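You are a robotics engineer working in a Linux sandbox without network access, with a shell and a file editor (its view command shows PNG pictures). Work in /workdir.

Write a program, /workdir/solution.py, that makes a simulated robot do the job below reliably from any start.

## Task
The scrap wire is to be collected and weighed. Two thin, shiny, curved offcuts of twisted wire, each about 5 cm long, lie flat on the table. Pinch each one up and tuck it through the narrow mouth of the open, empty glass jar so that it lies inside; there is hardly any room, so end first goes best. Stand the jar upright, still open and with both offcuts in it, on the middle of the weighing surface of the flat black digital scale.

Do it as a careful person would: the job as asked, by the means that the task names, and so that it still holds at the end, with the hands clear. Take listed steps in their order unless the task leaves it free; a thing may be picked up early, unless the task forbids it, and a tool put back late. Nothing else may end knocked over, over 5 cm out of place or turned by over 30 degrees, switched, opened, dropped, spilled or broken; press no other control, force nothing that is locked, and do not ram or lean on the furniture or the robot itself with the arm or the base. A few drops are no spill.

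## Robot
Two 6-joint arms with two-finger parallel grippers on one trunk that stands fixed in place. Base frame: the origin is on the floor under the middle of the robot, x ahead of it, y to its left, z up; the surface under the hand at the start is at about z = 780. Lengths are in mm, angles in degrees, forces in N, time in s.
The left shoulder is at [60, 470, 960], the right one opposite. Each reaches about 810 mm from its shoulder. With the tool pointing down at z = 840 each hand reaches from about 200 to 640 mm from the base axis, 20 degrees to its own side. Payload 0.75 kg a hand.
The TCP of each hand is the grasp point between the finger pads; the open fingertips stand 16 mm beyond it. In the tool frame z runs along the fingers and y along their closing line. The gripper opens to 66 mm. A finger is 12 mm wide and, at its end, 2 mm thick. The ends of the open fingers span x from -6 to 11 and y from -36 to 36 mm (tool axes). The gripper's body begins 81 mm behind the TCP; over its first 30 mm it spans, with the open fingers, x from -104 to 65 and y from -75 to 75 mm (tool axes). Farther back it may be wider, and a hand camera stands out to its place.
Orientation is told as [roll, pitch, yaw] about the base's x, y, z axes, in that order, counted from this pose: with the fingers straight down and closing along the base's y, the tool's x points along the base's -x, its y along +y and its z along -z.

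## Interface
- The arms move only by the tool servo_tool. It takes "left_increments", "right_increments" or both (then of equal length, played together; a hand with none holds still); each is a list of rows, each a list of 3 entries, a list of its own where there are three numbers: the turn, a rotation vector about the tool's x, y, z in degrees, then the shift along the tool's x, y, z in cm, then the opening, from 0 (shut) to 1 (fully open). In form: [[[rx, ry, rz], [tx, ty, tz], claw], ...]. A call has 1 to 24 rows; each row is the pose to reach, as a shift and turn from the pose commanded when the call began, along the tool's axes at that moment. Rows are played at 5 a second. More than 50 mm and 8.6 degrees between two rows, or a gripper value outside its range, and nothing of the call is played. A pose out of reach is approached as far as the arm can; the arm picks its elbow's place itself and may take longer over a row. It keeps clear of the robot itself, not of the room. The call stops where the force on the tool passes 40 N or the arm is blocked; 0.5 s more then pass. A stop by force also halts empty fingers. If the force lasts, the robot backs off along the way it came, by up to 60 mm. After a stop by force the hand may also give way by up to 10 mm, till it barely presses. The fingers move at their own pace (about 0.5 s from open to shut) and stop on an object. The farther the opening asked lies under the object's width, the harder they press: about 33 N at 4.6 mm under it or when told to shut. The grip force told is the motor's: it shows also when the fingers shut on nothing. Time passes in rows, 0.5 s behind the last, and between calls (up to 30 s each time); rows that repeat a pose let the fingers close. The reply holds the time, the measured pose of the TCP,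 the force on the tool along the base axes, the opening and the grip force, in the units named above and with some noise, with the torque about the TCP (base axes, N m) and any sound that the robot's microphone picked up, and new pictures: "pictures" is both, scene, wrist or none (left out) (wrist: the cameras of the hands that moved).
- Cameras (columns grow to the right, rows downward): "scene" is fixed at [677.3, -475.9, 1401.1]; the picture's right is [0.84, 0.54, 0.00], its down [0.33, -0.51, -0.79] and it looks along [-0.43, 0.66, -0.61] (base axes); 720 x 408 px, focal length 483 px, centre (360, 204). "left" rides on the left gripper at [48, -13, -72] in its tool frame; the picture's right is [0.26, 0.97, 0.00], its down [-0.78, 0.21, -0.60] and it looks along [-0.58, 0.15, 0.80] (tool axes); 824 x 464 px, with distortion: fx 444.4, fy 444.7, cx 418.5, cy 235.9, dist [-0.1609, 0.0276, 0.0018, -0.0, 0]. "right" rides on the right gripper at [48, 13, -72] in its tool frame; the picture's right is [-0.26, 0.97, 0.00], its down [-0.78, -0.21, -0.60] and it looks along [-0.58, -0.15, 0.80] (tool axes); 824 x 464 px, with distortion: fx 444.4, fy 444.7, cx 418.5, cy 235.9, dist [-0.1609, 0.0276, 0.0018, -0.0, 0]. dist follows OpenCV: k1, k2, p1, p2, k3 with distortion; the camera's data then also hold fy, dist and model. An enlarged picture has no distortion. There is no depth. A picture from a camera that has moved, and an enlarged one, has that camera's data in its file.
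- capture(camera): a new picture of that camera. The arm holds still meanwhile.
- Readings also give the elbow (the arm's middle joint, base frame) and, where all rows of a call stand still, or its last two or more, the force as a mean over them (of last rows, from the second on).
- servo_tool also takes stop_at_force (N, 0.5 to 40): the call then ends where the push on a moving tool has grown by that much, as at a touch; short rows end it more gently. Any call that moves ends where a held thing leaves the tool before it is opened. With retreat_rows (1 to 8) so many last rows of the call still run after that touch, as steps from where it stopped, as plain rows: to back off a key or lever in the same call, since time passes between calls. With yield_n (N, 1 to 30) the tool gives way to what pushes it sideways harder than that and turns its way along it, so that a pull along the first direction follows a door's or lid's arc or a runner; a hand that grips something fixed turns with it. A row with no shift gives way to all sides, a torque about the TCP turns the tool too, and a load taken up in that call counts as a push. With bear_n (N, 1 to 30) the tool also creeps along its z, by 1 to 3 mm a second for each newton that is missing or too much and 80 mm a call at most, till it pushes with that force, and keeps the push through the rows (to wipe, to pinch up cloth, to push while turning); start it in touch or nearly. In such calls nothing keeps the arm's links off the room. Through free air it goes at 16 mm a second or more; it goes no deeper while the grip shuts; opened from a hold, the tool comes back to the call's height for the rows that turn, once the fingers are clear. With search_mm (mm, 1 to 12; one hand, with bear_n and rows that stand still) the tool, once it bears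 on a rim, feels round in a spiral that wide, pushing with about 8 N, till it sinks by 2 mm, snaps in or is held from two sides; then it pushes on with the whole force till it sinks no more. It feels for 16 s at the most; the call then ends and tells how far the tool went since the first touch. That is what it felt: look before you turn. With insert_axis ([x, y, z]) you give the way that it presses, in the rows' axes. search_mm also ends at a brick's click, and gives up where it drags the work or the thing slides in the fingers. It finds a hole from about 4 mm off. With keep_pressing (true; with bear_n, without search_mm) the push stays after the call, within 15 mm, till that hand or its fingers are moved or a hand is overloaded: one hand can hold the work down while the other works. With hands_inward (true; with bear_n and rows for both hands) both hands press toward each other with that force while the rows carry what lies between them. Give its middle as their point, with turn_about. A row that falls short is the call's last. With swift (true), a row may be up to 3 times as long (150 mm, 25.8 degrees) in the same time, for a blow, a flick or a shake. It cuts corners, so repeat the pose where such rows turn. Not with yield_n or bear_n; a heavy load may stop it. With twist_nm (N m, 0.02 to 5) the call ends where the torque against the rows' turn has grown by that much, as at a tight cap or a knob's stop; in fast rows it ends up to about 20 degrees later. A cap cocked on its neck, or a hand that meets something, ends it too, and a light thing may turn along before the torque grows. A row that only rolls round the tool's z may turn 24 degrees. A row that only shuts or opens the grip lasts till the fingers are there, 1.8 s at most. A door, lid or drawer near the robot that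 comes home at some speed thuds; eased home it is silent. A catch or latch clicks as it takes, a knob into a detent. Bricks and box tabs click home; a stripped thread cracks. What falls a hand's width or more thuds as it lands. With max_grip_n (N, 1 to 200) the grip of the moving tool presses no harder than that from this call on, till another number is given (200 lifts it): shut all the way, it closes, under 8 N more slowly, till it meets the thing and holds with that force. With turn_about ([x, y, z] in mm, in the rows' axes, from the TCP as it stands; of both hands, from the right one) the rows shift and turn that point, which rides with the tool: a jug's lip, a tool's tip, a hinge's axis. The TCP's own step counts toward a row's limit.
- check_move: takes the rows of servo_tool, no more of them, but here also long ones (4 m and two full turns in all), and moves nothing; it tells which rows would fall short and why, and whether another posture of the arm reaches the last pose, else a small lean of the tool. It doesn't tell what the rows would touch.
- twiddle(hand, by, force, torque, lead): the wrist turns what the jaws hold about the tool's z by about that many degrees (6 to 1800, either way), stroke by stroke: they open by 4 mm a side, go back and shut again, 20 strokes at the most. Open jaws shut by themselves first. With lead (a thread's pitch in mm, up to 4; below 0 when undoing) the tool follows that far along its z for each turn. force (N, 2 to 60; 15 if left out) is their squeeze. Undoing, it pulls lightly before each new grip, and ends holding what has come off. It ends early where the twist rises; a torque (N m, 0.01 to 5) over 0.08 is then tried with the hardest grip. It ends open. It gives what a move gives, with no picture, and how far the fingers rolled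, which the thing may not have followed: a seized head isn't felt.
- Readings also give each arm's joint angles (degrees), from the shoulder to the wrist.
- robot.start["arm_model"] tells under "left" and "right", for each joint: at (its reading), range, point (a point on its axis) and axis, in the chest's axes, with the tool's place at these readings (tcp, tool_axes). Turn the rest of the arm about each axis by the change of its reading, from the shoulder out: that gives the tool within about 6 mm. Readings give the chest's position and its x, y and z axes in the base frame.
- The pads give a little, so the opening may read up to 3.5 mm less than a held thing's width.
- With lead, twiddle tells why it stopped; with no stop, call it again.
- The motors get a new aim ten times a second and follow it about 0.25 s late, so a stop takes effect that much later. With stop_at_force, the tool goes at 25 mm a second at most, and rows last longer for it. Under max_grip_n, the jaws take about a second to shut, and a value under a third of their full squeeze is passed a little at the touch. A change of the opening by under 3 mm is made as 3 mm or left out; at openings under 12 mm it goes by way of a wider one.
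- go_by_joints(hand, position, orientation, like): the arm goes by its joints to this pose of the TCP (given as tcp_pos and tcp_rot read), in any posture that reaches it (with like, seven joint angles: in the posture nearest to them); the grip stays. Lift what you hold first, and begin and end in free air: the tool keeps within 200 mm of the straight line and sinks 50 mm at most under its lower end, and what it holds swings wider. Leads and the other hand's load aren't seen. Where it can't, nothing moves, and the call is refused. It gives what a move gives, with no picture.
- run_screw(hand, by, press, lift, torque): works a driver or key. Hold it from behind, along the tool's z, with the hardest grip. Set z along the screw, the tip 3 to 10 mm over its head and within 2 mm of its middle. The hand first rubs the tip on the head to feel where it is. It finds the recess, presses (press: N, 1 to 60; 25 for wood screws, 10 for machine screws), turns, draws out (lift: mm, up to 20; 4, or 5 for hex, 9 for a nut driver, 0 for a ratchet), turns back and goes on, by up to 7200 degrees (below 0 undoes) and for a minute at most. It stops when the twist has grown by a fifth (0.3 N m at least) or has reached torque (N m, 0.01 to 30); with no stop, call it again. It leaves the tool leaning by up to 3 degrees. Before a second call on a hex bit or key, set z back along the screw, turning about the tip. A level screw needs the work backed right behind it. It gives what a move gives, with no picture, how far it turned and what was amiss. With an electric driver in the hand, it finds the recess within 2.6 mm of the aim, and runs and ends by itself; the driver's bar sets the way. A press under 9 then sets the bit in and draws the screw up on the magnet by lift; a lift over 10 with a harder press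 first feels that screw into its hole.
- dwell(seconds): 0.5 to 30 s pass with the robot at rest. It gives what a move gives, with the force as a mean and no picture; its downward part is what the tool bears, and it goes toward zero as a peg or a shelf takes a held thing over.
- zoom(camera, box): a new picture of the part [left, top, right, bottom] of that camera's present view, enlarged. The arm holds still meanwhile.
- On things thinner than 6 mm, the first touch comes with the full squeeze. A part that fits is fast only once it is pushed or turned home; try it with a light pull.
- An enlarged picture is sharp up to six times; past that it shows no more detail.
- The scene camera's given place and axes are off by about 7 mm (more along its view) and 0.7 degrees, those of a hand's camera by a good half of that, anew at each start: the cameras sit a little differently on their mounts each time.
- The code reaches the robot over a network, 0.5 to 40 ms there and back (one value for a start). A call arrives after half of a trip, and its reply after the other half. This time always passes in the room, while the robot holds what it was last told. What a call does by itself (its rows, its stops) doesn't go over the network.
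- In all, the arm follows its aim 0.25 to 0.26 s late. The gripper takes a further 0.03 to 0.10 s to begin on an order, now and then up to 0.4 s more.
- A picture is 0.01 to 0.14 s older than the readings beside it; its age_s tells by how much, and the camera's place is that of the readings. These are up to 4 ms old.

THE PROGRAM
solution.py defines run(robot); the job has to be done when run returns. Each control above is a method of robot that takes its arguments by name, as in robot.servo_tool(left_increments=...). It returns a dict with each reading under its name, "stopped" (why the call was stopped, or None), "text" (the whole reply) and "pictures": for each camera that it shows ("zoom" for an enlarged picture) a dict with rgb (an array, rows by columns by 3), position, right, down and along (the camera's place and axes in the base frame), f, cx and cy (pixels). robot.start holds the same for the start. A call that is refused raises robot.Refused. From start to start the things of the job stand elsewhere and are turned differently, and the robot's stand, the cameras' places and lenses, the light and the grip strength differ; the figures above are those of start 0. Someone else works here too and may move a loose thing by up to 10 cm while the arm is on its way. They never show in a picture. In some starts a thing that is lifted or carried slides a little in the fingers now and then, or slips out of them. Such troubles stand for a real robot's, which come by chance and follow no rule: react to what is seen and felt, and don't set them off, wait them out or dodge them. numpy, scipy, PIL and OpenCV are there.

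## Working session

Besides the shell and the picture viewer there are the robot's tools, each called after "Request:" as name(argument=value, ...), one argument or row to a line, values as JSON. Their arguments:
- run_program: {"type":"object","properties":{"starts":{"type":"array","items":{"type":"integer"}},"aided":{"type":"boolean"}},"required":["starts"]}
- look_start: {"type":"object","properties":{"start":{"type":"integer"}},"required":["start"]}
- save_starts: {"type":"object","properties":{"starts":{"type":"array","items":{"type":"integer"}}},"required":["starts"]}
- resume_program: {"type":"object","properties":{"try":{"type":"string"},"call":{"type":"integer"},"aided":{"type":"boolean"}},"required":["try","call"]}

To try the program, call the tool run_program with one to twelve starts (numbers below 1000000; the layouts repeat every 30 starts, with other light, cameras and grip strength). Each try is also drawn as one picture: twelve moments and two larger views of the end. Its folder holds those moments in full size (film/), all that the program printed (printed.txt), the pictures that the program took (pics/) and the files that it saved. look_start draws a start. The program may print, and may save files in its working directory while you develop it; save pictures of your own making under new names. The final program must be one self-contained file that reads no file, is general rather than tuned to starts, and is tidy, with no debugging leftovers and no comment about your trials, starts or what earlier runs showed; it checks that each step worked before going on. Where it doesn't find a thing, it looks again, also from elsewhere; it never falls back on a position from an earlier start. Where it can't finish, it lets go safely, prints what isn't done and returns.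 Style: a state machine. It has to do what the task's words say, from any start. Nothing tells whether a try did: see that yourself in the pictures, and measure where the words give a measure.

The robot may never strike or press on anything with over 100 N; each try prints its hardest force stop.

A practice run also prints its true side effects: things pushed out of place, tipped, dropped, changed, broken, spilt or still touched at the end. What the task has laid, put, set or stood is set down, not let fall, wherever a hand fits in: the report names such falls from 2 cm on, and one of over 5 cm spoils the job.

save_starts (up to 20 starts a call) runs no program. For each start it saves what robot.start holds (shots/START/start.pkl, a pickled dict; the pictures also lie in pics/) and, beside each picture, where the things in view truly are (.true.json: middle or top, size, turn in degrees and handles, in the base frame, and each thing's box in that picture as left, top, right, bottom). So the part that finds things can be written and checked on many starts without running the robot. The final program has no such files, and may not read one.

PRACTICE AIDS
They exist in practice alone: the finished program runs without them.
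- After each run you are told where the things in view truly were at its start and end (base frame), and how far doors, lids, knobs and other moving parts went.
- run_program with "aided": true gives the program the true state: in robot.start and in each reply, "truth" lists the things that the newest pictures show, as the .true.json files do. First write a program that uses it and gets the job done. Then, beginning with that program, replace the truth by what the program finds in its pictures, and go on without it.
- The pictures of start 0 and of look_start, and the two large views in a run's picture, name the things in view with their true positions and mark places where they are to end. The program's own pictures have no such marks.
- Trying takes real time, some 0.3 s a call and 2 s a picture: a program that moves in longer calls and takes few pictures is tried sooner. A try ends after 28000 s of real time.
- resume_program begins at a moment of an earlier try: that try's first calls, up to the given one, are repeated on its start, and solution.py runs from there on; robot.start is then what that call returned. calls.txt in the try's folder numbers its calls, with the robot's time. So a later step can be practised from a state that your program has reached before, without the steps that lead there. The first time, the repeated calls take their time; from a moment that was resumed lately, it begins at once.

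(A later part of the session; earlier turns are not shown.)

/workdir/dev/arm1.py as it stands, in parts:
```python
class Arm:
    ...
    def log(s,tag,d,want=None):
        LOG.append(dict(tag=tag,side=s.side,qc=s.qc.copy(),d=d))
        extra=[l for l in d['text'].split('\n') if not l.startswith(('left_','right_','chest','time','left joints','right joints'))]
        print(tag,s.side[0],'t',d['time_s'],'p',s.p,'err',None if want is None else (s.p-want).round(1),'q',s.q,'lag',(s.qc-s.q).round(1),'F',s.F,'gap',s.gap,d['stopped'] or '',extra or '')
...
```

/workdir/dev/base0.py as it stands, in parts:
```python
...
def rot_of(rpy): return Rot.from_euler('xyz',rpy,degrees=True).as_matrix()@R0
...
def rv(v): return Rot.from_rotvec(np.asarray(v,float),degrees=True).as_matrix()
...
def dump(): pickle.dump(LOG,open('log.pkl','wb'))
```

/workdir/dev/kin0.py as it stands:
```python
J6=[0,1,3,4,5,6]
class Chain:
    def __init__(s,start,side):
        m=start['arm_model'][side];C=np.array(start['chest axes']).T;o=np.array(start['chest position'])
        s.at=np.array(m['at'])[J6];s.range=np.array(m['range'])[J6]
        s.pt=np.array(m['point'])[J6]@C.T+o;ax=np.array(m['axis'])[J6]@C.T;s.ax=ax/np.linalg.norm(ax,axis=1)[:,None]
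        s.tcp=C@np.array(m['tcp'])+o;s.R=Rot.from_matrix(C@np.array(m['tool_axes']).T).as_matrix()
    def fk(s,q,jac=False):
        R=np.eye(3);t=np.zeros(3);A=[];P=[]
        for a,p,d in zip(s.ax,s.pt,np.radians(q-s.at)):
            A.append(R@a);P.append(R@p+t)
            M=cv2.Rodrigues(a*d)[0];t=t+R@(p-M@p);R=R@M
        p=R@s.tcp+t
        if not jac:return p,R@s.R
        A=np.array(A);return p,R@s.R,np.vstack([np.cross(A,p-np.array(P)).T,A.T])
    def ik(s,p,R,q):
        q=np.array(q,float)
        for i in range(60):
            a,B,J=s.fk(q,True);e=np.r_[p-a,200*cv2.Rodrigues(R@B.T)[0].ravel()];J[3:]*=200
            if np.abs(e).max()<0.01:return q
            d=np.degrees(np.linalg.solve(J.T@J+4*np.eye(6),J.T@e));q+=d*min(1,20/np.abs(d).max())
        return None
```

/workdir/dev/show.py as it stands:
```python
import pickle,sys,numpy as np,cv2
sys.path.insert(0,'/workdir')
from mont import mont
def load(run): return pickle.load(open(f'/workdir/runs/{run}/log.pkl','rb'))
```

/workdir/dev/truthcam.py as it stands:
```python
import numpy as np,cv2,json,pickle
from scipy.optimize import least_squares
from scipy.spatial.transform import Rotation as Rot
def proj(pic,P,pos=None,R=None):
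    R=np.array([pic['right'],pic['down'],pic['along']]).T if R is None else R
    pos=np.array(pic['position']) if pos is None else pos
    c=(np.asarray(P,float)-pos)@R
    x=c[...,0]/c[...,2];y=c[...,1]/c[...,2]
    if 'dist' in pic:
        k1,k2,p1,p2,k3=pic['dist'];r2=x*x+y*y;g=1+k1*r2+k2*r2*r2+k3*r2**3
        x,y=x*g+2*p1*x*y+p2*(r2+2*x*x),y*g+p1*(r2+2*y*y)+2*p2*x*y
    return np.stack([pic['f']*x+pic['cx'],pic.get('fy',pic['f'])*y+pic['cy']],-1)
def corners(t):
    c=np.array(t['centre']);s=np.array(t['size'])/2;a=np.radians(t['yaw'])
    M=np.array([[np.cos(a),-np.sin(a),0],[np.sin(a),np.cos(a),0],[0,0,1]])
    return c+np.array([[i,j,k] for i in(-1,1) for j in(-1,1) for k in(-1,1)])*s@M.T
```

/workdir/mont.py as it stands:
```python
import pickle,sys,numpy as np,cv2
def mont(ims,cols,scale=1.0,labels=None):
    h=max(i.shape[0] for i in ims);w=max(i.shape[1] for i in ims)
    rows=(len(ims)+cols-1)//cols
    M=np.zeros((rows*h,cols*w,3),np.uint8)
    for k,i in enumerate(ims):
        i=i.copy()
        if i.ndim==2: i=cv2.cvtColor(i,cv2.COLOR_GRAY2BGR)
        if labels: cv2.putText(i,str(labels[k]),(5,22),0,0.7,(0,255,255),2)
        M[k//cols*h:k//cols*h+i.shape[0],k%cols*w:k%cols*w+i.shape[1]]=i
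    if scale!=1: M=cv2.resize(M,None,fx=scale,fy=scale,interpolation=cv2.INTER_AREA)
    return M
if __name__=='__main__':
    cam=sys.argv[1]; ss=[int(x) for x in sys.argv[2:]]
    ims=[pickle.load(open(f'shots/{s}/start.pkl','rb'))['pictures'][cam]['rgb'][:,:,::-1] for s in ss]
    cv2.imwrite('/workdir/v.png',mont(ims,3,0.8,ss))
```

Request:
run_program(
  starts=[5,2],
  aided=true,
)

```text
start 5: the program ran to its end; ended at 119 s after 42 calls; force stops 0; side effects: none; picture: runs/005_start5/film.png
truly, at the start (base frame, mm): twisted copper offcut middle [407.0, -79.0, 781.0], turned 18.0 degrees; empty bead jar middle [452.0, 58.0, 826.0], turned 99.0 degrees; twisted brass offcut middle [364.0, -1.0, 781.0], turned 97.0 degrees; bead scale pan top [438.0, 250.0, 798.0], turned -90.0 degrees; bead scale tare button middle [334.0, 195.0, 799.0], slid to -0.0 (shut 0.0, open 2.0); lid of the empty bead jar middle [320.0, -100.0, 787.0], turned -90.0 degrees; bead scale middle [420.0, 250.0, 789.0], turned -90.0 degrees; coiler crank middle [605.0, 312.0, 899.0], turned to 0.0 degrees (shut 0.0, open 360.0); tree pendant in its resin mould middle [605.0, -45.0, 786.0], turned -90.0 degrees
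truly, at the end (base frame, mm): twisted copper offcut middle [407.0, -79.0, 781.0], turned 18.0 degrees; empty bead jar middle [452.0, 58.0, 826.0], turned 99.0 degrees; twisted brass offcut middle [364.0, -1.0, 781.0], turned 97.0 degrees; bead scale pan top [438.0, 250.0, 798.0], turned -90.0 degrees; coiler crank middle [605.0, 312.0, 899.0], turned to 0.0 degrees (shut 0.0, open 360.0); trailing bead plant middle [603.0, -397.0, 837.0], turned -90.0 degrees; flat copper tree middle [608.0, -511.0, 821.0], turned -90.0 degrees; bead scale middle [420.0, 250.0, 789.0], turned -90.0 degrees; little copper tree middle [611.0, -603.0, 820.0], turned -90.0 degrees; bead scale tare button middle [334.0, 195.0, 799.0], slid to -0.0 (shut 0.0, open 2.0); mixed chip tree middle [710.0, -417.0, 843.0], turned -90.0 degrees; small bead plant middle [592.0, -685.0, 815.0], turned -90.0 degrees; lime bead wisteria middle [712.0, -544.0, 850.0], turned -90.0 degrees; lacy copper tree middle [651.0, -289.0, 846.0], turned -90.0 degrees; bronze bead tree middle [698.0, -637.0, 820.0], turned -90.0 degrees
truly, parts that move: bead scale tare button slides from 0 (shut) to 2 (open) mm: -0 at the start, -0 to -0 on the way, -0 at the end; coiler crank turns from 0 (shut) to 360 (open) degrees: 0 at the start, 0 to 0 on the way, 0 at the end; coiler reel turns from 0 (shut) to 360 (open) degrees: 0 at the start, 0 to 0 on the way, 0 at the end
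3 -0.  -0.1] F [-13.5 -18.5  -4.2] gap 66.0  
view r t 76.0 p [378.2 -51.2 950.6] err [-1.8 -1.2 -9.4] q [52.9 22.8 81.5 -0.3 57.   0.4] lag [ 0.1 -2.6  0.2  0.  -0.4 -0.1] F [14.2 17.5  1.8] gap 66.0  
view r t 77.4 p [449.3  -2.1 937.9] err [ -0.7  -2.1 -12.1] q [50.3 34.5 67.   0.  49.9 -0.1] lag [-0.2 -0.3 -0.9  0.3 -0.5 -0.2] F [-13.8 -15.4  -1.3] gap 66.0  
view r t 80.5 p [452.2  -0.5 942.3] err [ 2.2 -0.5 -7.7] q [50.  34.5 66.7  0.3 49.2 89.8] lag [ 0.1 -2.7 -0.5  0.   0.1  0.4] F [15.2 16.6 -0.1] gap 66.0  
view r t 83.3 p [449.2  -0.  943. ] err [-0.8  0.  -7. ] q [ 50.5  34.4  66.5  -0.4  50.  165.1] lag [ 0.1 -2.6 -0.3  0.1 -0.1  0.1] F [ 0.6  0.7 -5.1] gap 66.0  
view r t 84.5 p [480.5  26.3 928. ] err [  0.5  -3.7 -12. ] q [ 49.6  38.8  65.3   0.4  37.1 164.4] lag [ 0.1 -0.1 -1.1 -0.1 -0.3  0.2] F [-16.  -17.5  -0.2] gap 66.0  
view r t 86.0 p [397.8 -84.7 931.5] err [-2.2 -4.7 -8.5] q [ 48.8  23.9  82.6  -0.1  59.4 165. ] lag [-0.1 -1.9 -0.8 -0.2  0.9  0.2] F [13.1 15.1 -1.9] gap 66.0  
view r t 88.8 p [399.5 -82.3 938.8] err [-0.5 -2.3 -1.2] q [48.7 23.9 81.2  0.4 60.5 89.6] lag [-0.  -1.9 -0.7 -0.  -0.1  0. ] F [ 0.  -0.1 -4.4] gap 66.0  
view r t 94.0 p [400.6 -81.7 930.1] err [ 0.6 -1.7 -9.9] q [ 39.4  34.4  67.6  25.2  79.9 -94.2] lag [-0.1 -0.4 -0.7  0.5  0.3 -0.2] F [-19.1 -14.4  -3.1] gap 66.0  
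view r t 99.2 p [397.6 -78.8 934.2] err [-2.4  1.2 -5.8] q [ 58.7  34.   67.7 -25.6  79.8  94.7] lag [-0.1 -2.4 -0.8 -0.1  0.4 -0.4] F [ 9.3 14.8 -2.7] gap 66.0  
view r t 104.3 p [399.9 -82.4 930.4] err [-0.1 -2.4 -9.6] q [ 48.7  24.7  81.5   0.1  60.  -90. ] lag [-0.  -2.7  0.2  0.1 -0.2 -0.3] F [14.4 17.   1. ] gap 66.0  
view r t 107.1 p [397.6 -78.3 933.5] err [-2.4  1.7 -6.5] q [  49.2   24.5   81.3    0.1   59.7 -164.8] lag [-0.  -2.5 -0.7  0.1  0.1 -0.5] F [-2.4 -2.3 -8.8] gap 66.0  
view r t 108.5 p [445.7   1.7 938.9] err [ -4.3   1.7 -11.1] q [  50.7   34.6   66.7    0.2   50.  -165.1] lag [-0.1 -0.4 -0.5  0.  -0.7 -0.2] F [-13.7 -17.6  -1. ] gap 66.0  
view r t 113.6 p [452.7  -1.5 940.5] err [ 2.7 -1.5 -9.5] q [50.1 34.7 66.4 -0.2 49.8  0. ] lag [-0.  -2.9 -0.2 -0.1 -0.4  0.3] F [ 6.3  7.6 -3.5] gap 66.0  
view r t 115.4 p [ 381.8 -132.1  991.2] err [ 1.8 -2.1 -8.8] q [46.3 22.7 71.7  0.3 86.6  0. ] lag [ 0.2 -2.6  0.1  0.   0.6  0.3] F [14.4 16.9  2.3] gap 66.0  
park r t 118.6 p [ 381.4 -472.4 1092. ] err [-1.6 -2.4 -0.9] q [ -0.2 -10.   95.2  -0.4  90.2   0.2] lag [-0.  -1.8  0.4  0.1  0.1  0.1] F [14.5  0.3  6.8] gap 66.0

start 2: the program ran to its end; ended at 117 s after 42 calls; force stops 0; side effects: none; picture: runs/005_start2/film.png
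truly, at the start (base frame, mm): twisted copper offcut middle [509.0, -239.0, 781.0], turned -136.0 degrees; empty bead jar middle [520.0, 28.0, 826.0], turned -151.0 degrees; twisted brass offcut middle [395.0, 5.0, 781.0], turned -70.0 degrees; bead scale pan top [438.0, 200.0, 798.0], turned -90.0 degrees; lid of the empty bead jar middle [320.0, -150.0, 787.0], turned -90.0 degrees; bead scale tare button middle [334.0, 145.0, 799.0], slid to -0.0 (shut 0.0, open 2.0); bead scale middle [420.0, 200.0, 789.0], turned -90.0 degrees; tree pendant in its resin mould middle [605.0, -95.0, 786.0], turned -90.0 degrees; coiler crank middle [605.0, 262.0, 899.0], turned to 0.0 degrees (shut 0.0, open 360.0); lacy copper tree middle [651.0, -339.0, 846.0], turned -90.0 degrees
truly, at the end (base frame, mm): twisted copper offcut middle [509.0, -239.0, 781.0], turned -136.0 degrees; empty bead jar middle [520.0, 28.0, 826.0], turned -151.0 degrees; twisted brass offcut middle [395.0, 5.0, 781.0], turned -70.0 degrees; bead scale pan top [438.0, 200.0, 798.0], turned -90.0 degrees; trailing bead plant middle [603.0, -447.0, 837.0], turned -90.0 degrees; coiler crank middle [605.0, 262.0, 899.0], turned to 0.0 degrees (shut 0.0, open 360.0); flat copper tree middle [608.0, -561.0, 821.0], turned -90.0 degrees; bead scale middle [420.0, 200.0, 789.0], turned -90.0 degrees; mixed chip tree middle [710.0, -467.0, 843.0], turned -90.0 degrees; dusting brush middle [605.0, 630.0, 788.0], turned -90.0 degrees; lacy copper tree middle [651.0, -339.0, 846.0], turned -90.0 degrees; little copper tree middle [611.0, -653.0, 820.0], turned -90.0 degrees; coiler reel middle [678.0, 350.0, 820.0], turned to 0.0 degrees (shut 0.0, open 360.0); turquoise sapling set in fresh resin middle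 [688.0, 519.0, 830.0], turned -90.0 degrees; lime bead wisteria middle [712.0, -594.0, 850.0], turned -90.0 degrees; bead scale tare button middle [334.0, 145.0, 799.0], slid to -0.0 (shut 0.0, open 2.0)
truly, parts that move: bead scale tare button slides from 0 (shut) to 2 (open) mm: -0 at the start, -0 to -0 on the way, -0 at the end; coiler crank turns from 0 (shut) to 360 (open) degrees: 0 at the start, 0 to 0 on the way, 0 at the end; coiler reel turns from 0 (shut) to 360 (open) degrees: 0 at the start, 0 to 0 on the way, 0 at the end
0.5 -0.1] F [-14.5 -22.   -5.1] gap 65.9  
view r t 75.0 p [380.4 -53.4 949.9] err [  0.4  -3.4 -10.1] q [52.5 22.8 81.5 -0.2 57.1 -0.1] lag [-0.1 -2.6  0.3 -0.1 -0.5  0.3] F [12.4 17.8  0.4] gap 65.9  
view r t 76.3 p [448.4  -1.6 936.1] err [ -1.6  -1.6 -13.9] q [50.3 34.5 67.5  0.1 49.2  0.5] lag [-0.2 -0.3 -1.3  0.2  0.2 -0.3] F [-13.9 -15.4   0.2] gap 65.9  
view r t 79.4 p [451.9  -2.4 941.1] err [ 1.9 -2.4 -8.9] q [50.  34.5 66.6  0.1 50.  90.2] lag [ 0.1 -2.7 -0.4  0.2 -0.1  0. ] F [ 5.1  5.8 -5.1] gap 65.9  
view r t 82.2 p [447.2  -1.7 936.2] err [ -2.8  -1.7 -13.8] q [ 50.3  34.3  67.7   0.4  49.2 165. ] lag [ 0.3 -2.5 -0.3 -0.1  0.1  0.3] F [14.7 16.5 -0.5] gap 65.9  
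view r t 83.3 p [481.3  28.  927.1] err [  1.3  -2.  -12.9] q [ 49.8  39.2  64.7   0.1  37.2 164.9] lag [-0.1 -0.6 -0.5 -0.4 -0.4  0.4] F [-14.3 -15.6  -0.1] gap 65.9  
view r t 84.8 p [400.9 -85.5 929.9] err [  0.9  -5.5 -10.1] q [ 48.5  24.4  82.1  -0.2  59.7 164.9] lag [ 0.2 -2.4 -0.3 -0.1  0.6  0.4] F [10.7 12.4 -3. ] gap 65.9  
view r t 87.5 p [398.  -80.2 935.8] err [-2.  -0.2 -4.2] q [49.  24.3 81.1  0.3 60.4 89.7] lag [ 0.2 -2.3 -0.5  0.1 -0.1 -0.1] F [-0.9 -2.6 -8.1] gap 65.9  
view r t 92.7 p [400.3 -80.8 930.5] err [ 0.3 -0.8 -9.5] q [ 39.5  34.5  67.5  25.4  79.9 -94.4] lag [-0.2 -0.5 -0.6  0.3  0.3 -0. ] F [-9.2 -7.8 -0.7] gap 65.9  
view r t 97.8 p [398.8 -79.2 936.2] err [-1.2  0.8 -3.8] q [ 58.4  34.   67.1 -25.1  80.1  94. ] lag [ 0.2 -2.4 -0.2 -0.6  0.1  0.4] F [-0.4 -3.2 -6.3] gap 65.9  
view r t 102.9 p [398.5 -83.1 930.1] err [-1.5 -3.1 -9.9] q [ 48.9  24.5  81.8  -0.1  59.9 -90.1] lag [-0.2 -2.5 -0.1  0.3 -0.2 -0.2] F [14. 17.  0.] gap 65.9  
view r t 105.7 p [401.8 -80.6 935.4] err [ 1.8 -0.6 -4.6] q [  48.7   24.3   81.2    0.1   59.5 -164.8] lag [-0.  -2.3 -0.6  0.1  0.2 -0.5] F [10.7 12.3 -1.6] gap 65.9  
view r t 107.0 p [445.    1.4 938.1] err [ -5.    1.4 -11.9] q [  50.7   34.3   67.4    0.2   49.3 -165. ] lag [-0.1 -0.1 -1.2  0.  -0.  -0.3] F [-12.7 -16.1  -1. ] gap 65.9  
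view r t 112.1 p [451.8  -2.1 942.7] err [ 1.8 -2.1 -7.3] q [50.2 34.4 66.4 -0.3 50.1  0.2] lag [-0.1 -2.6 -0.2  0.  -0.1  0. ] F [ 7.4  7.8 -4.5] gap 65.9  
view r t 113.8 p [ 379.7 -132.2  992.4] err [-0.3 -2.2 -7.6] q [46.5 22.6 71.6  0.3 87.1 -0.5] lag [-0.  -2.5  0.2 -0.   0.1  0.1] F [13.5 14.7  0.9] gap 65.9  
park r t 117.0 p [ 381.3 -471.5 1091.3] err [-1.8 -1.7 -1.8] q [ -0.1 -10.   95.2  -0.2  90.3   0.2] lag [-0.2 -1.8  0.4 -0.1  0.   0.1] F [14.2  1.4  5. ] gap 65.9
```

```bash
cd /workdir; head -14 runs/005_start5/printed.txt | cut -c1-200
cat > dev/sfm.py <<'E'
import sys; sys.path.insert(0,'/workdir/dev')
from show import *
from truthcam import *
exec(open('/workdir/dev/base0.py').read());exec(open('/workdir/dev/kin0.py').read())
np.set_printoptions(suppress=True,linewidth=200)
def camR(p): return Rot.from_matrix(np.array([p['right'],p['down'],p['along']]).T).as_matrix()
def rays(pic,uv):
    K=np.array([[pic['f'],0,pic['cx']],[0,pic.get('fy',pic['f']),pic['cy']],[0,0,1]])
    n=cv2.undistortPointsIter(np.asarray(uv,float).reshape(-1,1,2),K,np.array(pic.get('dist',np.zeros(5)),float),None,None,(3,30,1e-6)).reshape(-1,2)
    return np.c_[n,np.ones(len(n))]
def onplane(pos,R,r,z=780):
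    d=r@R.T;return pos+d*((z-pos[2])/d[:,2])[:,None]
def ortho(pic,pos,R,box,res,z=780):
    xs=np.arange(box[0],box[1],res);ys=np.arange(box[2],box[3],res)
    P=np.stack([*np.meshgrid(xs,ys,indexing='ij'),np.full((len(xs),len(ys)),z)],-1)
    uv=proj(pic,P,pos,R).astype(np.float32);c=(P-pos)@R
    uv[(c[...,2]<1)|(np.hypot(c[...,0],c[...,1])>1.45*c[...,2])]=-100
    return cv2.remap(pic['rgb'],uv[...,0],uv[...,1],cv2.INTER_CUBIC),uv
E
python3 - <<'E'
import sys; sys.path.insert(0,'dev')
from sfm import *
L=load('005_start5')
V=[(e['side'],e['d']['pictures'][e['side']]) for e in L if e['tag']=='view']
ims=[ortho(p,np.array(p['position']),camR(p),(180,700,-300,400),1.5)[0][::-1,::-1,::-1] for s,p in V]
cv2.imwrite('v.png',mont([ims[i] for i in (0,1,3,4,5,7,8,9,11,18,23,25)],4,1,(0,1,3,4,5,7,8,9,11,18,23,25)))
E
```

```text
sync l t 0.8 p [ 315.   162.9 1059.2] err [-0.2  0.1 -0.7] q [50.3  8.2 79.8  0.  92.6 50.2] lag [ 0.  -0.1  0.   0.   0.   0. ] F [0.1 0.5 4.4] gap 66.0  
sync r t 1.6 p [ 271.  -102.9 1057.6] err [ 0.1 -0.2 -1. ] q [60.2 13.3 73.  -0.1 94.5 60. ] lag [ 0.  -0.1  0.   0.   0.   0. ] F [1.2 0.9 4.1] gap 66.0  
park l t 4.3 p [ 381.2  469.1 1091.3] err [-1.8 -1.  -1.7] q [  0.2 -10.1  95.4   0.   90.1  -0.1] lag [-0.4 -1.7  0.2  0.  -0.4 -0.2] F [14.4 -2.1  6.3] gap 66.0  
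park r t 7.4 p [ 382.4 -471.5 1091.8] err [-0.6 -1.5 -1.1] q [ -0.2 -10.   95.2  -0.1  90.   -0.2] lag [-0.  -1.8  0.4  0.  -0.3 -0.1] F [14.   0.6  7.5] gap 66.0  
view l t 10.6 p [379.6 130.2 992.5] err [-0.4  0.2 -7.5] q [46.7 22.5 71.8  0.1 86.5 -0.5] lag [ 0.3  0.  -1.2 -0.1  0.1  0.2] F [-11.   13.6  -3.7] gap 66.0  
view l t 13.0 p [380.  130.4 996.3] err [ 0.   0.4 -3.7] q [ 46.8  22.5  71.   -0.3  87.2 -50.2] lag [ 0.2 -2.4 -0.4 -0.  -0.  -0.1] F [ 8.6 -8.4 -0.7] gap 66.0  
view l t 16.7 p [376.1 129.9 992.5] err [-3.9 -0.1 -7.5] q [46.9 22.2 72.2  0.4 86.5 49.8] lag [ 0.1 -2.1 -0.4 -0.1  0.1  0.4] F [ 9.8 -9.1 -0.9] gap 66.0  
view l t 19.1 p [378.3  50.8 949.3] err [ -1.7   0.8 -10.7] q [52.8 37.8 54.3 -0.1 89.1 -0.1] lag [ 0.2 -0.2 -1.1 -0.2  0.5 -0.2] F [-14.3  19.1  -4. ] gap 66.0  
view l t 20.5 p [377.4  50.9 949.6] err [ -2.6   0.9 -10.4] q [53.  22.8 81.6 -0.3 56.9 -0.6] lag [-0.  -2.6  0.1 -0.  -0.3  0.3] F [ 11.6 -15.9   0.7] gap 66.0  
view l t 21.8 p [450.    2.9 939. ] err [  0.    2.9 -11. ] q [50.1 34.4 67.2  0.3 49.7  0.1] lag [-0.  -0.2 -1.1 -0.  -0.3  0.2] F [-13.1  13.5   0.1] gap 66.0  
view l t 25.0 p [449.5  -1.4 943.2] err [-0.5 -1.4 -6.8] q [ 50.6  34.4  66.5  -0.6  49.6 -89.9] lag [-0.  -2.6 -0.3  0.2 -0.2 -0.4] F [ 11.2 -13.5  -1.4] gap 66.0  
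view l t 27.8 p [449.    2.2 939.9] err [ -1.    2.2 -10.1] q [  50.3   34.3   67.1    0.    49.9 -164.8] lag [-0.2 -2.5  0.3  0.3 -0.5 -0.5] F [  9.2 -11.4   0.2] gap 66.0  
view l t 28.9 p [479.7 -29.  930.9] err [-0.3  1.  -9.1] q [  49.8   38.8   64.7    0.6   37.4 -165.7] lag [-0.1 -0.1 -0.6 -0.3 -0.6  0.4] F [-9.   9.4  1.7] gap 66.0  
view l t 30.5 p [401.   81.  933.6] err [ 1.   1.  -6.4] q [  48.8   25.    80.3   -0.3   61.1 -164.8] lag [-0.1 -3.   1.4 -0.  -0.8  0.1] F [ 11.5 -14.5  -1.9] gap 66.0  
```

View /workdir/v.png

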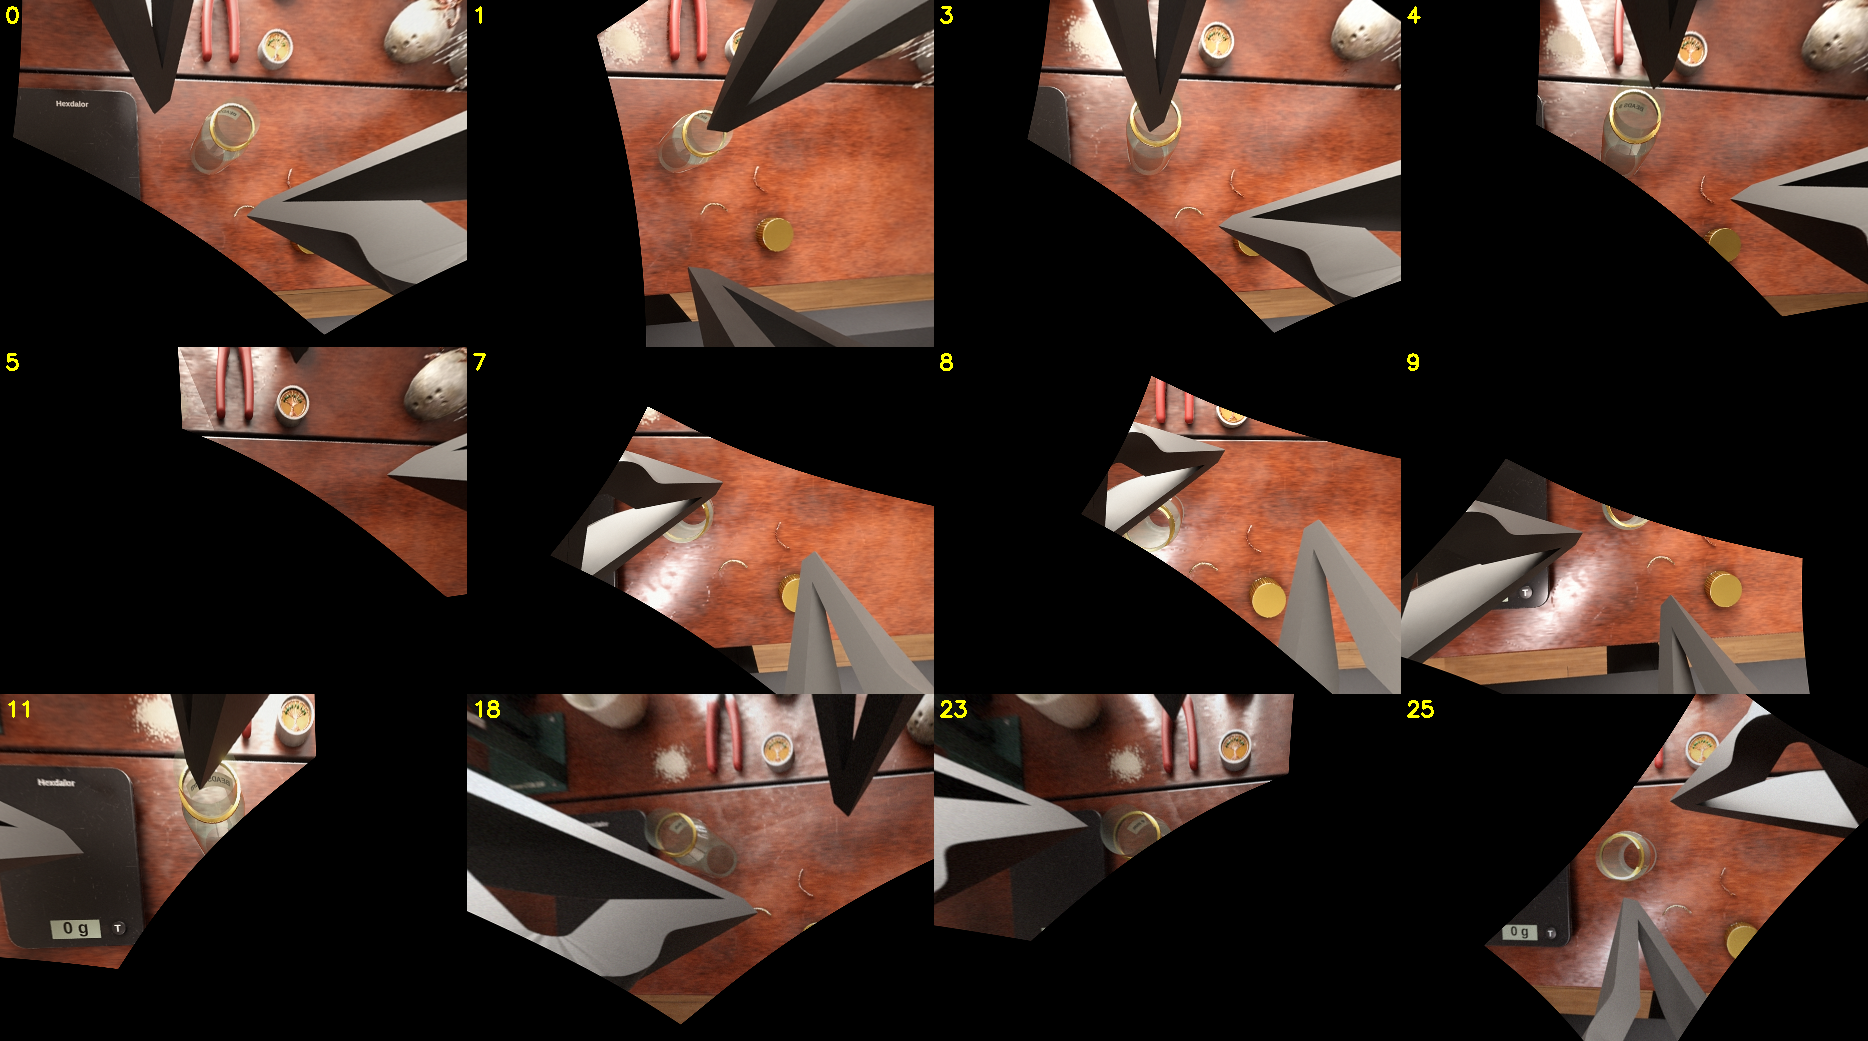

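```bash
cd /workdir; cat > dev/ba.py <<'E'
from sfm import *
import itertools
from scipy.sparse import lil_matrix
def feats(p):
    box=(150,720,-350,450);res=0.8
    o,uv=ortho(p,np.array(p['position']),camR(p),box,res)
    f=o.astype(np.float32)
    b=cv2.GaussianBlur(f,(0,0),1.5)
    red=(b[...,0]>1.25*b[...,1])&(b[...,0]>1.35*b[...,2])&(b[...,0]>30)
    red=cv2.erode(red.astype(np.uint8),np.ones((7,7)))
    g=np.log(f.sum(2)+20);m=red.astype(np.float32)
    lo=cv2.GaussianBlur(g*m,(0,0),10)/(cv2.GaussianBlur(m,(0,0),10)+1e-4)
    h=np.clip(128+(cv2.GaussianBlur(g,(0,0),0.8)-lo)*m*700,0,255).astype(np.uint8)
    k,d=cv2.SIFT_create(3000,contrastThreshold=0.015,edgeThreshold=20).detectAndCompute(h,cv2.erode(red,np.ones((5,5))))
    pt=np.array([x.pt for x in k])
    P=np.c_[box[0]+pt[:,1]*res,box[2]+pt[:,0]*res,np.full(len(pt),780)]
    r=(P-p['position'])@camR(p);r/=r[:,2:]
    return P,r,d,h
def solve(V):
    F=[feats(p) for p in V]
    bf=cv2.BFMatcher();pairs=[]
    for i,j in itertools.combinations(range(len(V)),2):
        mask=(np.linalg.norm(F[i][0][:,None,:2]-F[j][0][None,:,:2],axis=2)<90).astype(np.uint8)
        m=[a[0] for a in bf.knnMatch(F[i][2],F[j][2],2,mask=mask) if len(a)==2 and a[0].distance<0.8*a[1].distance]
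        if len(m)<15:continue
        a=np.array([x.queryIdx for x in m]);b=np.array([x.trainIdx for x in m])
        H,inl=cv2.findHomography(F[i][0][a,:2],F[j][0][b,:2],cv2.RANSAC,1.2)
        if H is None or inl.sum()<15:continue
        inl=np.nonzero(inl.ravel())[0];n=len(inl);inl=np.random.permutation(inl)[:40]
        pairs.append((i,j,F[i][1][a[inl]],F[j][1][b[inl]],n))
    P0=np.array([p['position'] for p in V]);RR=np.array([camR(p) for p in V])
    I=np.concatenate([[i]*len(a) for i,j,a,b,n in pairs]);Jx=np.concatenate([[j]*len(a) for i,j,a,b,n in pairs]);A=np.vstack([p[2] for p in pairs]);B=np.vstack([p[3] for p in pairs])
    def poses(x):
        x=x.reshape(-1,6);return P0+x[:,:3],Rot.from_rotvec(x[:,3:],degrees=True).as_matrix()@RR
    def hit(P,R,I,A):
        d=np.einsum('nij,nj->ni',R[I],A);t=(780-P[I,2])/d[:,2];return P[I,:2]+d[:,:2]*t[:,None],t
    def res(x):
        P,R=poses(x);a,ta=hit(P,R,I,A);b,tb=hit(P,R,Jx,B)
        return np.r_[((a-b)*(600/(ta+tb))[:,None]).ravel()/0.4,(x.reshape(-1,6)/[15,15,15,10,10,10]).ravel()]
    S=lil_matrix((2*len(I)+6*len(V),6*len(V)),dtype=int)
    for k in range(6):
        for c in range(2):
            S[2*np.arange(len(I))+c,6*I+k]=1;S[2*np.arange(len(I))+c,6*Jx+k]=1
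    S[2*len(I)+np.arange(6*len(V)),np.arange(6*len(V))]=1
    S=S.tocsr();x=np.zeros(6*len(V))
    from scipy.optimize._numdiff import approx_derivative
    for it in range(14):
        r=res(x);Jm=approx_derivative(res,x,method='2-point',abs_step=1e-5,sparsity=S)
        w=1/(1+(r/(30 if it<4 else 2))**2);w[2*len(I):]=1
        Jw=Jm.multiply(w[:,None]).tocsr();x-=np.linalg.solve((Jm.T@Jw).toarray(),Jw.T@r)
    cnt=np.zeros(len(V),int)
    for i,j,a,b,n in pairs:cnt[i]=max(cnt[i],n);cnt[j]=max(cnt[j],n)
    print('pairs',len(pairs),'med res',np.median(np.abs(res(x)[:2*len(I)]))*0.4,'best',cnt)
    return poses(x),F
if __name__=='__main__':
    for run in sys.argv[1:]:
        L=load(run);E=[e for e in L if e['tag']=='view']
        V=[e['d']['pictures'][e['side']] for e in E]
        (P,R),F=solve(V)
        pickle.dump((P,R),open(f'/workdir/runs/{run}/ba.pkl','wb'))
        for e,p,Pt,Rt in zip(E,V,P,R):
            s=e['side'];d=e['d'];dR=Rt@camR(p).T;tcp=np.array(d[s+'_tcp_pos']);T=rot_of(d[s+'_tcp_rot'])
            tt=Pt+dR@(tcp-p['position']);w=Rot.from_matrix(dR).as_rotvec(degrees=True)
            print(s[0],np.array(d[s+'_joint angles'])[J6].round(0),'dtcp',(tt-tcp).round(1),'w',w.round(1),'w_tool',(T.T@w).round(1))
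E
cd dev; time python3 ba.py 005_start5
```

```text
pairs 500 med res 0.2550789147936294 best [1068  697  342  600  536  725  746  780  780  404  729  231  729  262  242  410  725 1068  390  184  194  186  100  132  115  319  216  228  212  232  148  232  191  141  132  390]
l [47. 22. 72.  0. 86. -0.] dtcp [ -3.3 -10.1  -3.2] w [-5.3  2.9 -1.8] w_tool [ 5.7 -1.9  1.9]
l [ 47.  22.  71.  -0.  87. -50.] dtcp [-5.2 -9.9 -3.4] w [-5.4  3.1 -1.9] w_tool [ 2.4 -5.7  2. ]
l [47. 22. 72.  0. 86. 50.] dtcp [-1.7 -9.  -3.4] w [-5.2  2.8 -1.8] w_tool [5.1 3.  1.9]
l [53. 38. 54. -0. 89. -0.] dtcp [-2.8 -6.7 -1.9] w [-5.   3.4 -2. ] w_tool [ 5.7 -1.9  2.1]
l [53. 23. 82. -0. 57. -1.] dtcp [-0.3 -4.4  0.1] w [-4.   2.2 -0.6] w_tool [ 4.1 -1.9 -0.7]
l [50. 34. 67.  0. 50.  0.] dtcp [0.4 1.  1.3] w [-3.7  1.5 -0.6] w_tool [ 3.4 -1.9 -1.2]
l [ 51.  34.  66.  -1.  50. -90.] dtcp [-1.9  2.1 -0.2] w [-3.5  1.8 -0.7] w_tool [-1.6 -3.5 -1.2]
l [  50.   34.   67.    0.   50. -165.] dtcp [-0.8  3.9 -0.5] w [-3.3  1.7 -0.6] w_tool [-3.6  0.5 -1.1]
l [  50.   39.   65.    1.   37. -166.] dtcp [ 1.5  7.9 -0.2] w [-2.9  1.2  0.1] w_tool [-2.4  0.8 -1.8]
l [  49.   25.   80.   -0.   61. -165.] dtcp [-2.9 -2.4 -0.9] w [-3.9  2.3 -0.7] w_tool [-4.6  0.2 -0.4]
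l [ 49.  25.  82.   0.  60. -90.] dtcp [-3.5 -4.5 -0.5] w [-4.2  2.4 -0.7] w_tool [-1.6 -4.6 -0.5]
l [ 58.  34.  68. -25.  80.  94.] dtcp [-4.  -2.  -8.7] w [-2.8  4.7 -1.3] w_tool [0.6 5.5 1.3]
l [ 39.  34.  67.  25.  80. -94.] dtcp [ 0.6 -6.6  6.7] w [-6.4  1.  -0.2] w_tool [-2.8 -5.6  1.5]
l [49. 24. 82. -0. 60. 90.] dtcp [ 0.3 -3.3 -0.6] w [-4.1  2.  -0.5] w_tool [ 1.7  4.2 -0.5]
l [ 49.  24.  81.   0.  60. 165.] dtcp [-1.4 -2.4 -0.9] w [-3.8  2.2 -0.6] w_tool [-3.7  2.4 -0.4]
l [ 51.  34.  67.  -0.  49. 165.] dtcp [-0.1  4.6 -0.6] w [-3.2  1.6 -0.5] w_tool [-2.6  2.3 -1.1]
l [50. 34. 66.  0. 50.  0.] dtcp [0.5 0.6 1.8] w [-3.7  1.5 -0.6] w_tool [ 3.4 -1.9 -1.2]
l [47. 23. 72. -0. 87. -0.] dtcp [ -3.3 -10.1  -3.3] w [-5.4  2.9 -1.8] w_tool [ 5.8 -2.   1.9]
r [47. 23. 72.  0. 87.  0.] dtcp [-2.1 11.1  0.2] w [ 4.6  1.4 -0.9] w_tool [-4.3 -2.4  0.9]
r [ 47.  22.  71.  -0.  87. -50.] dtcp [-5.  10.8  0.9] w [ 4.7  1.3 -0.9] w_tool [-0.7 -4.8  0.8]
r [46. 22. 72.  0. 86. 50.] dtcp [-0.3  9.4  0. ] w [ 4.6  1.6 -0.9] w_tool [-4.5  1.9  0.9]
r [53. 38. 54.  0. 90. -0.] dtcp [-3.1  8.3  1.8] w [ 4.5  1.9 -0.8] w_tool [-4.3 -2.4  0.7]
r [53. 23. 82. -0. 57.  0.] dtcp [-1.6  5.4  5.7] w [ 4.3  1.6 -1.7] w_tool [-3.1 -2.4  2.9]
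r [50. 34. 67.  0. 50. -0.] dtcp [-3.5  0.5  8. ] w [ 4.   1.4 -1.8] w_tool [-2.4 -2.2  3.3]
r [50. 34. 67.  0. 49. 90.] dtcp [ 0.4 -3.6  6.5] w [ 4.5  1.7 -1.4] w_tool [-2.4  3.   3.3]
r [ 50.  34.  66.  -0.  50. 165.] dtcp [-3.1 -6.3  3.8] w [ 5.   1.5 -1.3] w_tool [2.3 3.6 3.3]
r [ 50.  39.  65.   0.  37. 164.] dtcp [ -2.2 -10.3   4.8] w [ 5.   1.2 -1.6] w_tool [1.4 3.5 3.9]
r [ 49.  24.  83.  -0.  59. 165.] dtcp [-2.7  0.   3.2] w [ 5.1  1.4 -1.7] w_tool [3.  3.8 2.7]
r [49. 24. 81.  0. 60. 90.] dtcp [0.8 2.7 4.3] w [ 4.6  1.7 -1.7] w_tool [-2.4  3.8  2.7]
r [ 39.  34.  68.  25.  80. -94.] dtcp [-0.8  5.3  8.6] w [ 4.8  0.2 -2.6] w_tool [ 3.6 -3.9  1.1]
r [ 59.  34.  68. -26.  80.  95.] dtcp [-4.3  4.4 -2.8] w [ 4.2  3.1 -0.7] w_tool [-1.5  4.8  1.4]
r [ 49.  25.  82.   0.  60. -90.] dtcp [-6.   4.9  4.1] w [ 4.7  1.  -1.9] w_tool [ 2.9 -3.3  2.7]
r [  49.   24.   81.    0.   60. -165.] dtcp [-4.4  0.4  3.1] w [ 5.1  1.3 -1.7] w_tool [4.4 1.9 2.7]
r [  51.   35.   67.    0.   50. -165.] dtcp [-4.7 -5.5  3.8] w [ 5.   1.3 -1.5] w_tool [3.7 2.2 3.3]
r [50. 35. 66. -0. 50.  0.] dtcp [-3.3  0.8  8. ] w [ 4.1  1.3 -1.7] w_tool [-2.3 -2.3  3.3]
r [46. 23. 72.  0. 87.  0.] dtcp [-2.2 11.5  0.9] w [ 4.7  1.3 -0.9] w_tool [-4.2 -2.4  0.8]/workdir/dev/sfm.py:16: RuntimeWarning: overflow encountered in cast
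  uv=proj(pic,P,pos,R).astype(np.float32);c=(P-pos)@R

real	2m21.002s
user	2m13.566s
sys	0m15.376s
```

```bash
cd /workdir/dev; (time python3 ba.py 005_start2 > /tmp/ba2.txt) 2>&1 | grep real; head -1 /tmp/ba2.txt; cat > fitk.py <<'E'
from sfm import *
for run in sys.argv[1:]:
    L=load(run);E=[e for e in L if e['tag']=='view'];P,R=pickle.load(open(f'/workdir/runs/{run}/ba.pkl','rb'))
    for side in('left','right'):
        ch=Chain(L[0]['d'],side);idx=[i for i,e in enumerate(E) if e['side']==side]
        def model(x,e):
            d=e['d'];pic=d['pictures'][side];q=np.array(d[side+'_joint angles'])[J6]
            p0,R0_,J=ch.fk(q,True)
            T=rot_of(d[side+'_tcp_rot']);tp=np.array(d[side+'_tcp_pos'])
            com=p0-R0_[:,2]*110
            tau=np.array([np.cross(J[3:,j],com-p0)[2]+J[2,j] for j in range(6)])/500
            p1,R1=ch.fk(q+x[:6]+np.r_[0,x[12:16],0]*tau)
            dR=R1@R0_.T
            cp=T.T@(np.array(pic['position'])-tp)+x[6:9];cR=rv(x[9:12])@T.T@camR(pic)
            G=rv([0,0,x[18]])
            return G@(tp+p1-p0+dR@T@cp-[400,0,0])+[400,0,0]+[x[16],x[17],x[19]],G@dR@T@cR
        for name,sg in[('offs+cam',[5]*6+[4]*3+[.5]*3+[1e-3]*4+[10,10,2,1e-3]),('+sag',[5]*6+[4]*3+[.5]*3+[3]*4+[10,10,2,1e-3]),('+z',[5]*6+[4]*3+[.5]*3+[3]*4+[10,10,2,5])]:
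            def res(x):
                r=[]
                for i in idx:
                    p,M=model(x,E[i]);r+=[(p-P[i])/0.5,Rot.from_matrix(M@R[i].T).as_rotvec(degrees=True)/0.1]
                return np.r_[np.concatenate(r),x/sg]
            s=least_squares(res,np.zeros(20));r=s.fun[:-20].reshape(-1,6)
            print(run,side,name,'rms mm',(r[:,:3].std(0)*.5).round(2),'deg',(r[:,3:].std(0)*.1).round(2));print('   q',s.x[:6].round(1),'cam',s.x[6:12].round(1),'sag',s.x[12:16].round(1),'g',s.x[16:].round(1))
E
python3 fitk.py 005_start5 005_start2
```

```text
real	2m0.084s
pairs 535 med res 0.22371018153818165 best [968 737 237 502 494 614 644 573 573 324 737 231 704 237 233 482 614 968 767 370 364 345 278 155 184 482 229 369 385 379 329 379 216 307 155 767]
005_start5 left offs+cam rms mm [0.75 1.1  1.1 ] deg [0.04 0.04 0.11]
   q [-1.5  0.9 -0.4  5.7 -1.9 -4.3] cam [-1.9 -0.7 -2.6  0.1 -0.2  0. ] sag [ 0.  0.  0. -0.] g [-4.3  4.5  0.4 -0. ]
005_start5 left +sag rms mm [0.58 0.71 0.69] deg [0.08 0.06 0.07]
   q [-1.5  3.8 -3.7  5.7 -1.5 -4.3] cam [-1.8 -0.6 -2.1  0.1 -0.2  0.1] sag [ 2.4 -3.9  1.9 -0.5] g [-5.8  6.3  0.5 -0. ]
005_start5 left +z rms mm [0.57 0.73 0.69] deg [0.08 0.06 0.05]
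   q [-1.5  2.9 -2.8  5.7 -1.4 -4.3] cam [-1.8 -0.6 -3.4  0.1 -0.2  0.1] sag [ 2.  -3.   2.  -0.8] g [-4.4  4.6  0.5 -4.1]
005_start5 right offs+cam rms mm [0.98 1.12 1.22] deg [0.09 0.07 0.12]
   q [-0.9  0.9 -0.5  4.5 -3.  -0.7] cam [-4.   2.1 -6.4  0.3  0.3  0. ] sag [ 0.  0.  0. -0.] g [-6.3 -8.1 -0.2 -0. ]
005_start5 right +sag rms mm [0.79 0.74 0.74] deg [0.12 0.09 0.08]
   q [-0.9  4.  -3.8  4.5 -2.6 -0.7] cam [-3.9  2.1 -6.   0.3  0.3 -0. ] sag [ 2.5 -3.7  1.8 -1. ] g [ -8.  -10.2  -0.3  -0. ]
005_start5 right +z rms mm [0.79 0.76 0.74] deg [0.12 0.09 0.06]
   q [-0.9  3.3 -3.1  4.5 -2.4 -0.7] cam [-3.9  2.1 -7.   0.3  0.3 -0. ] sag [ 2.2 -2.9  1.9 -1.3] g [-7.  -8.7 -0.3 -3.4]
005_start2 left offs+cam rms mm [0.49 0.68 0.85] deg [0.04 0.04 0.09]
   q [ 0.1 -0.3  0.1 -1.9  2.   2.6] cam [-6.9 -0.9  7.4 -0.1  0.1  0.1] sag [-0. -0. -0.  0.] g [ 3.1 -5.   0.1  0. ]
005_start2 left +sag rms mm [0.4  0.43 0.55] deg [0.06 0.05 0.06]
   q [ 0.1 -2.3  1.9 -2.   1.8  2.6] cam [-6.9 -1.   6.9 -0.1  0.1  0. ] sag [-1.6  1.9 -1.   1.5] g [ 4.4 -6.5  0.1  0. ]
005_start2 left +z rms mm [0.39 0.45 0.54] deg [0.06 0.05 0.04]
   q [ 0.1 -1.5  1.2 -2.   1.6  2.6] cam [-6.9 -1.   8.  -0.1  0.1  0. ] sag [-1.2  1.1 -1.2  1.7] g [ 3.2 -5.2  0.1  3.4]
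005_start2 right offs+cam rms mm [0.55 0.66 0.76] deg [0.05 0.04 0.07]
   q [ 0.7 -0.2 -0.4 -1.3 -0.8  2.2] cam [-0.2 -0.5 -3.3 -0.6 -0.   0. ] sag [-0. -0. -0.  0.] g [-1.5 -1.9 -0.   0. ]
005_start2 right +sag rms mm [0.49 0.41 0.48] deg [0.05 0.05 0.04]
   q [ 0.7 -2.1  1.8 -1.3 -1.1  2.3] cam [-0.2 -0.5 -3.8 -0.6 -0.1  0. ] sag [-1.6  2.6 -0.1  0.7] g [-0.5 -0.6  0.   0. ]
005_start2 right +z rms mm [0.49 0.42 0.48] deg [0.05 0.05 0.03]
   q [ 0.7 -1.7  1.3 -1.3 -1.2  2.3] cam [-0.2 -0.5 -3.1 -0.6 -0.1  0. ] sag [-1.4  2.1 -0.2  0.8] g [-1.3 -1.5 -0.   2.2]
```

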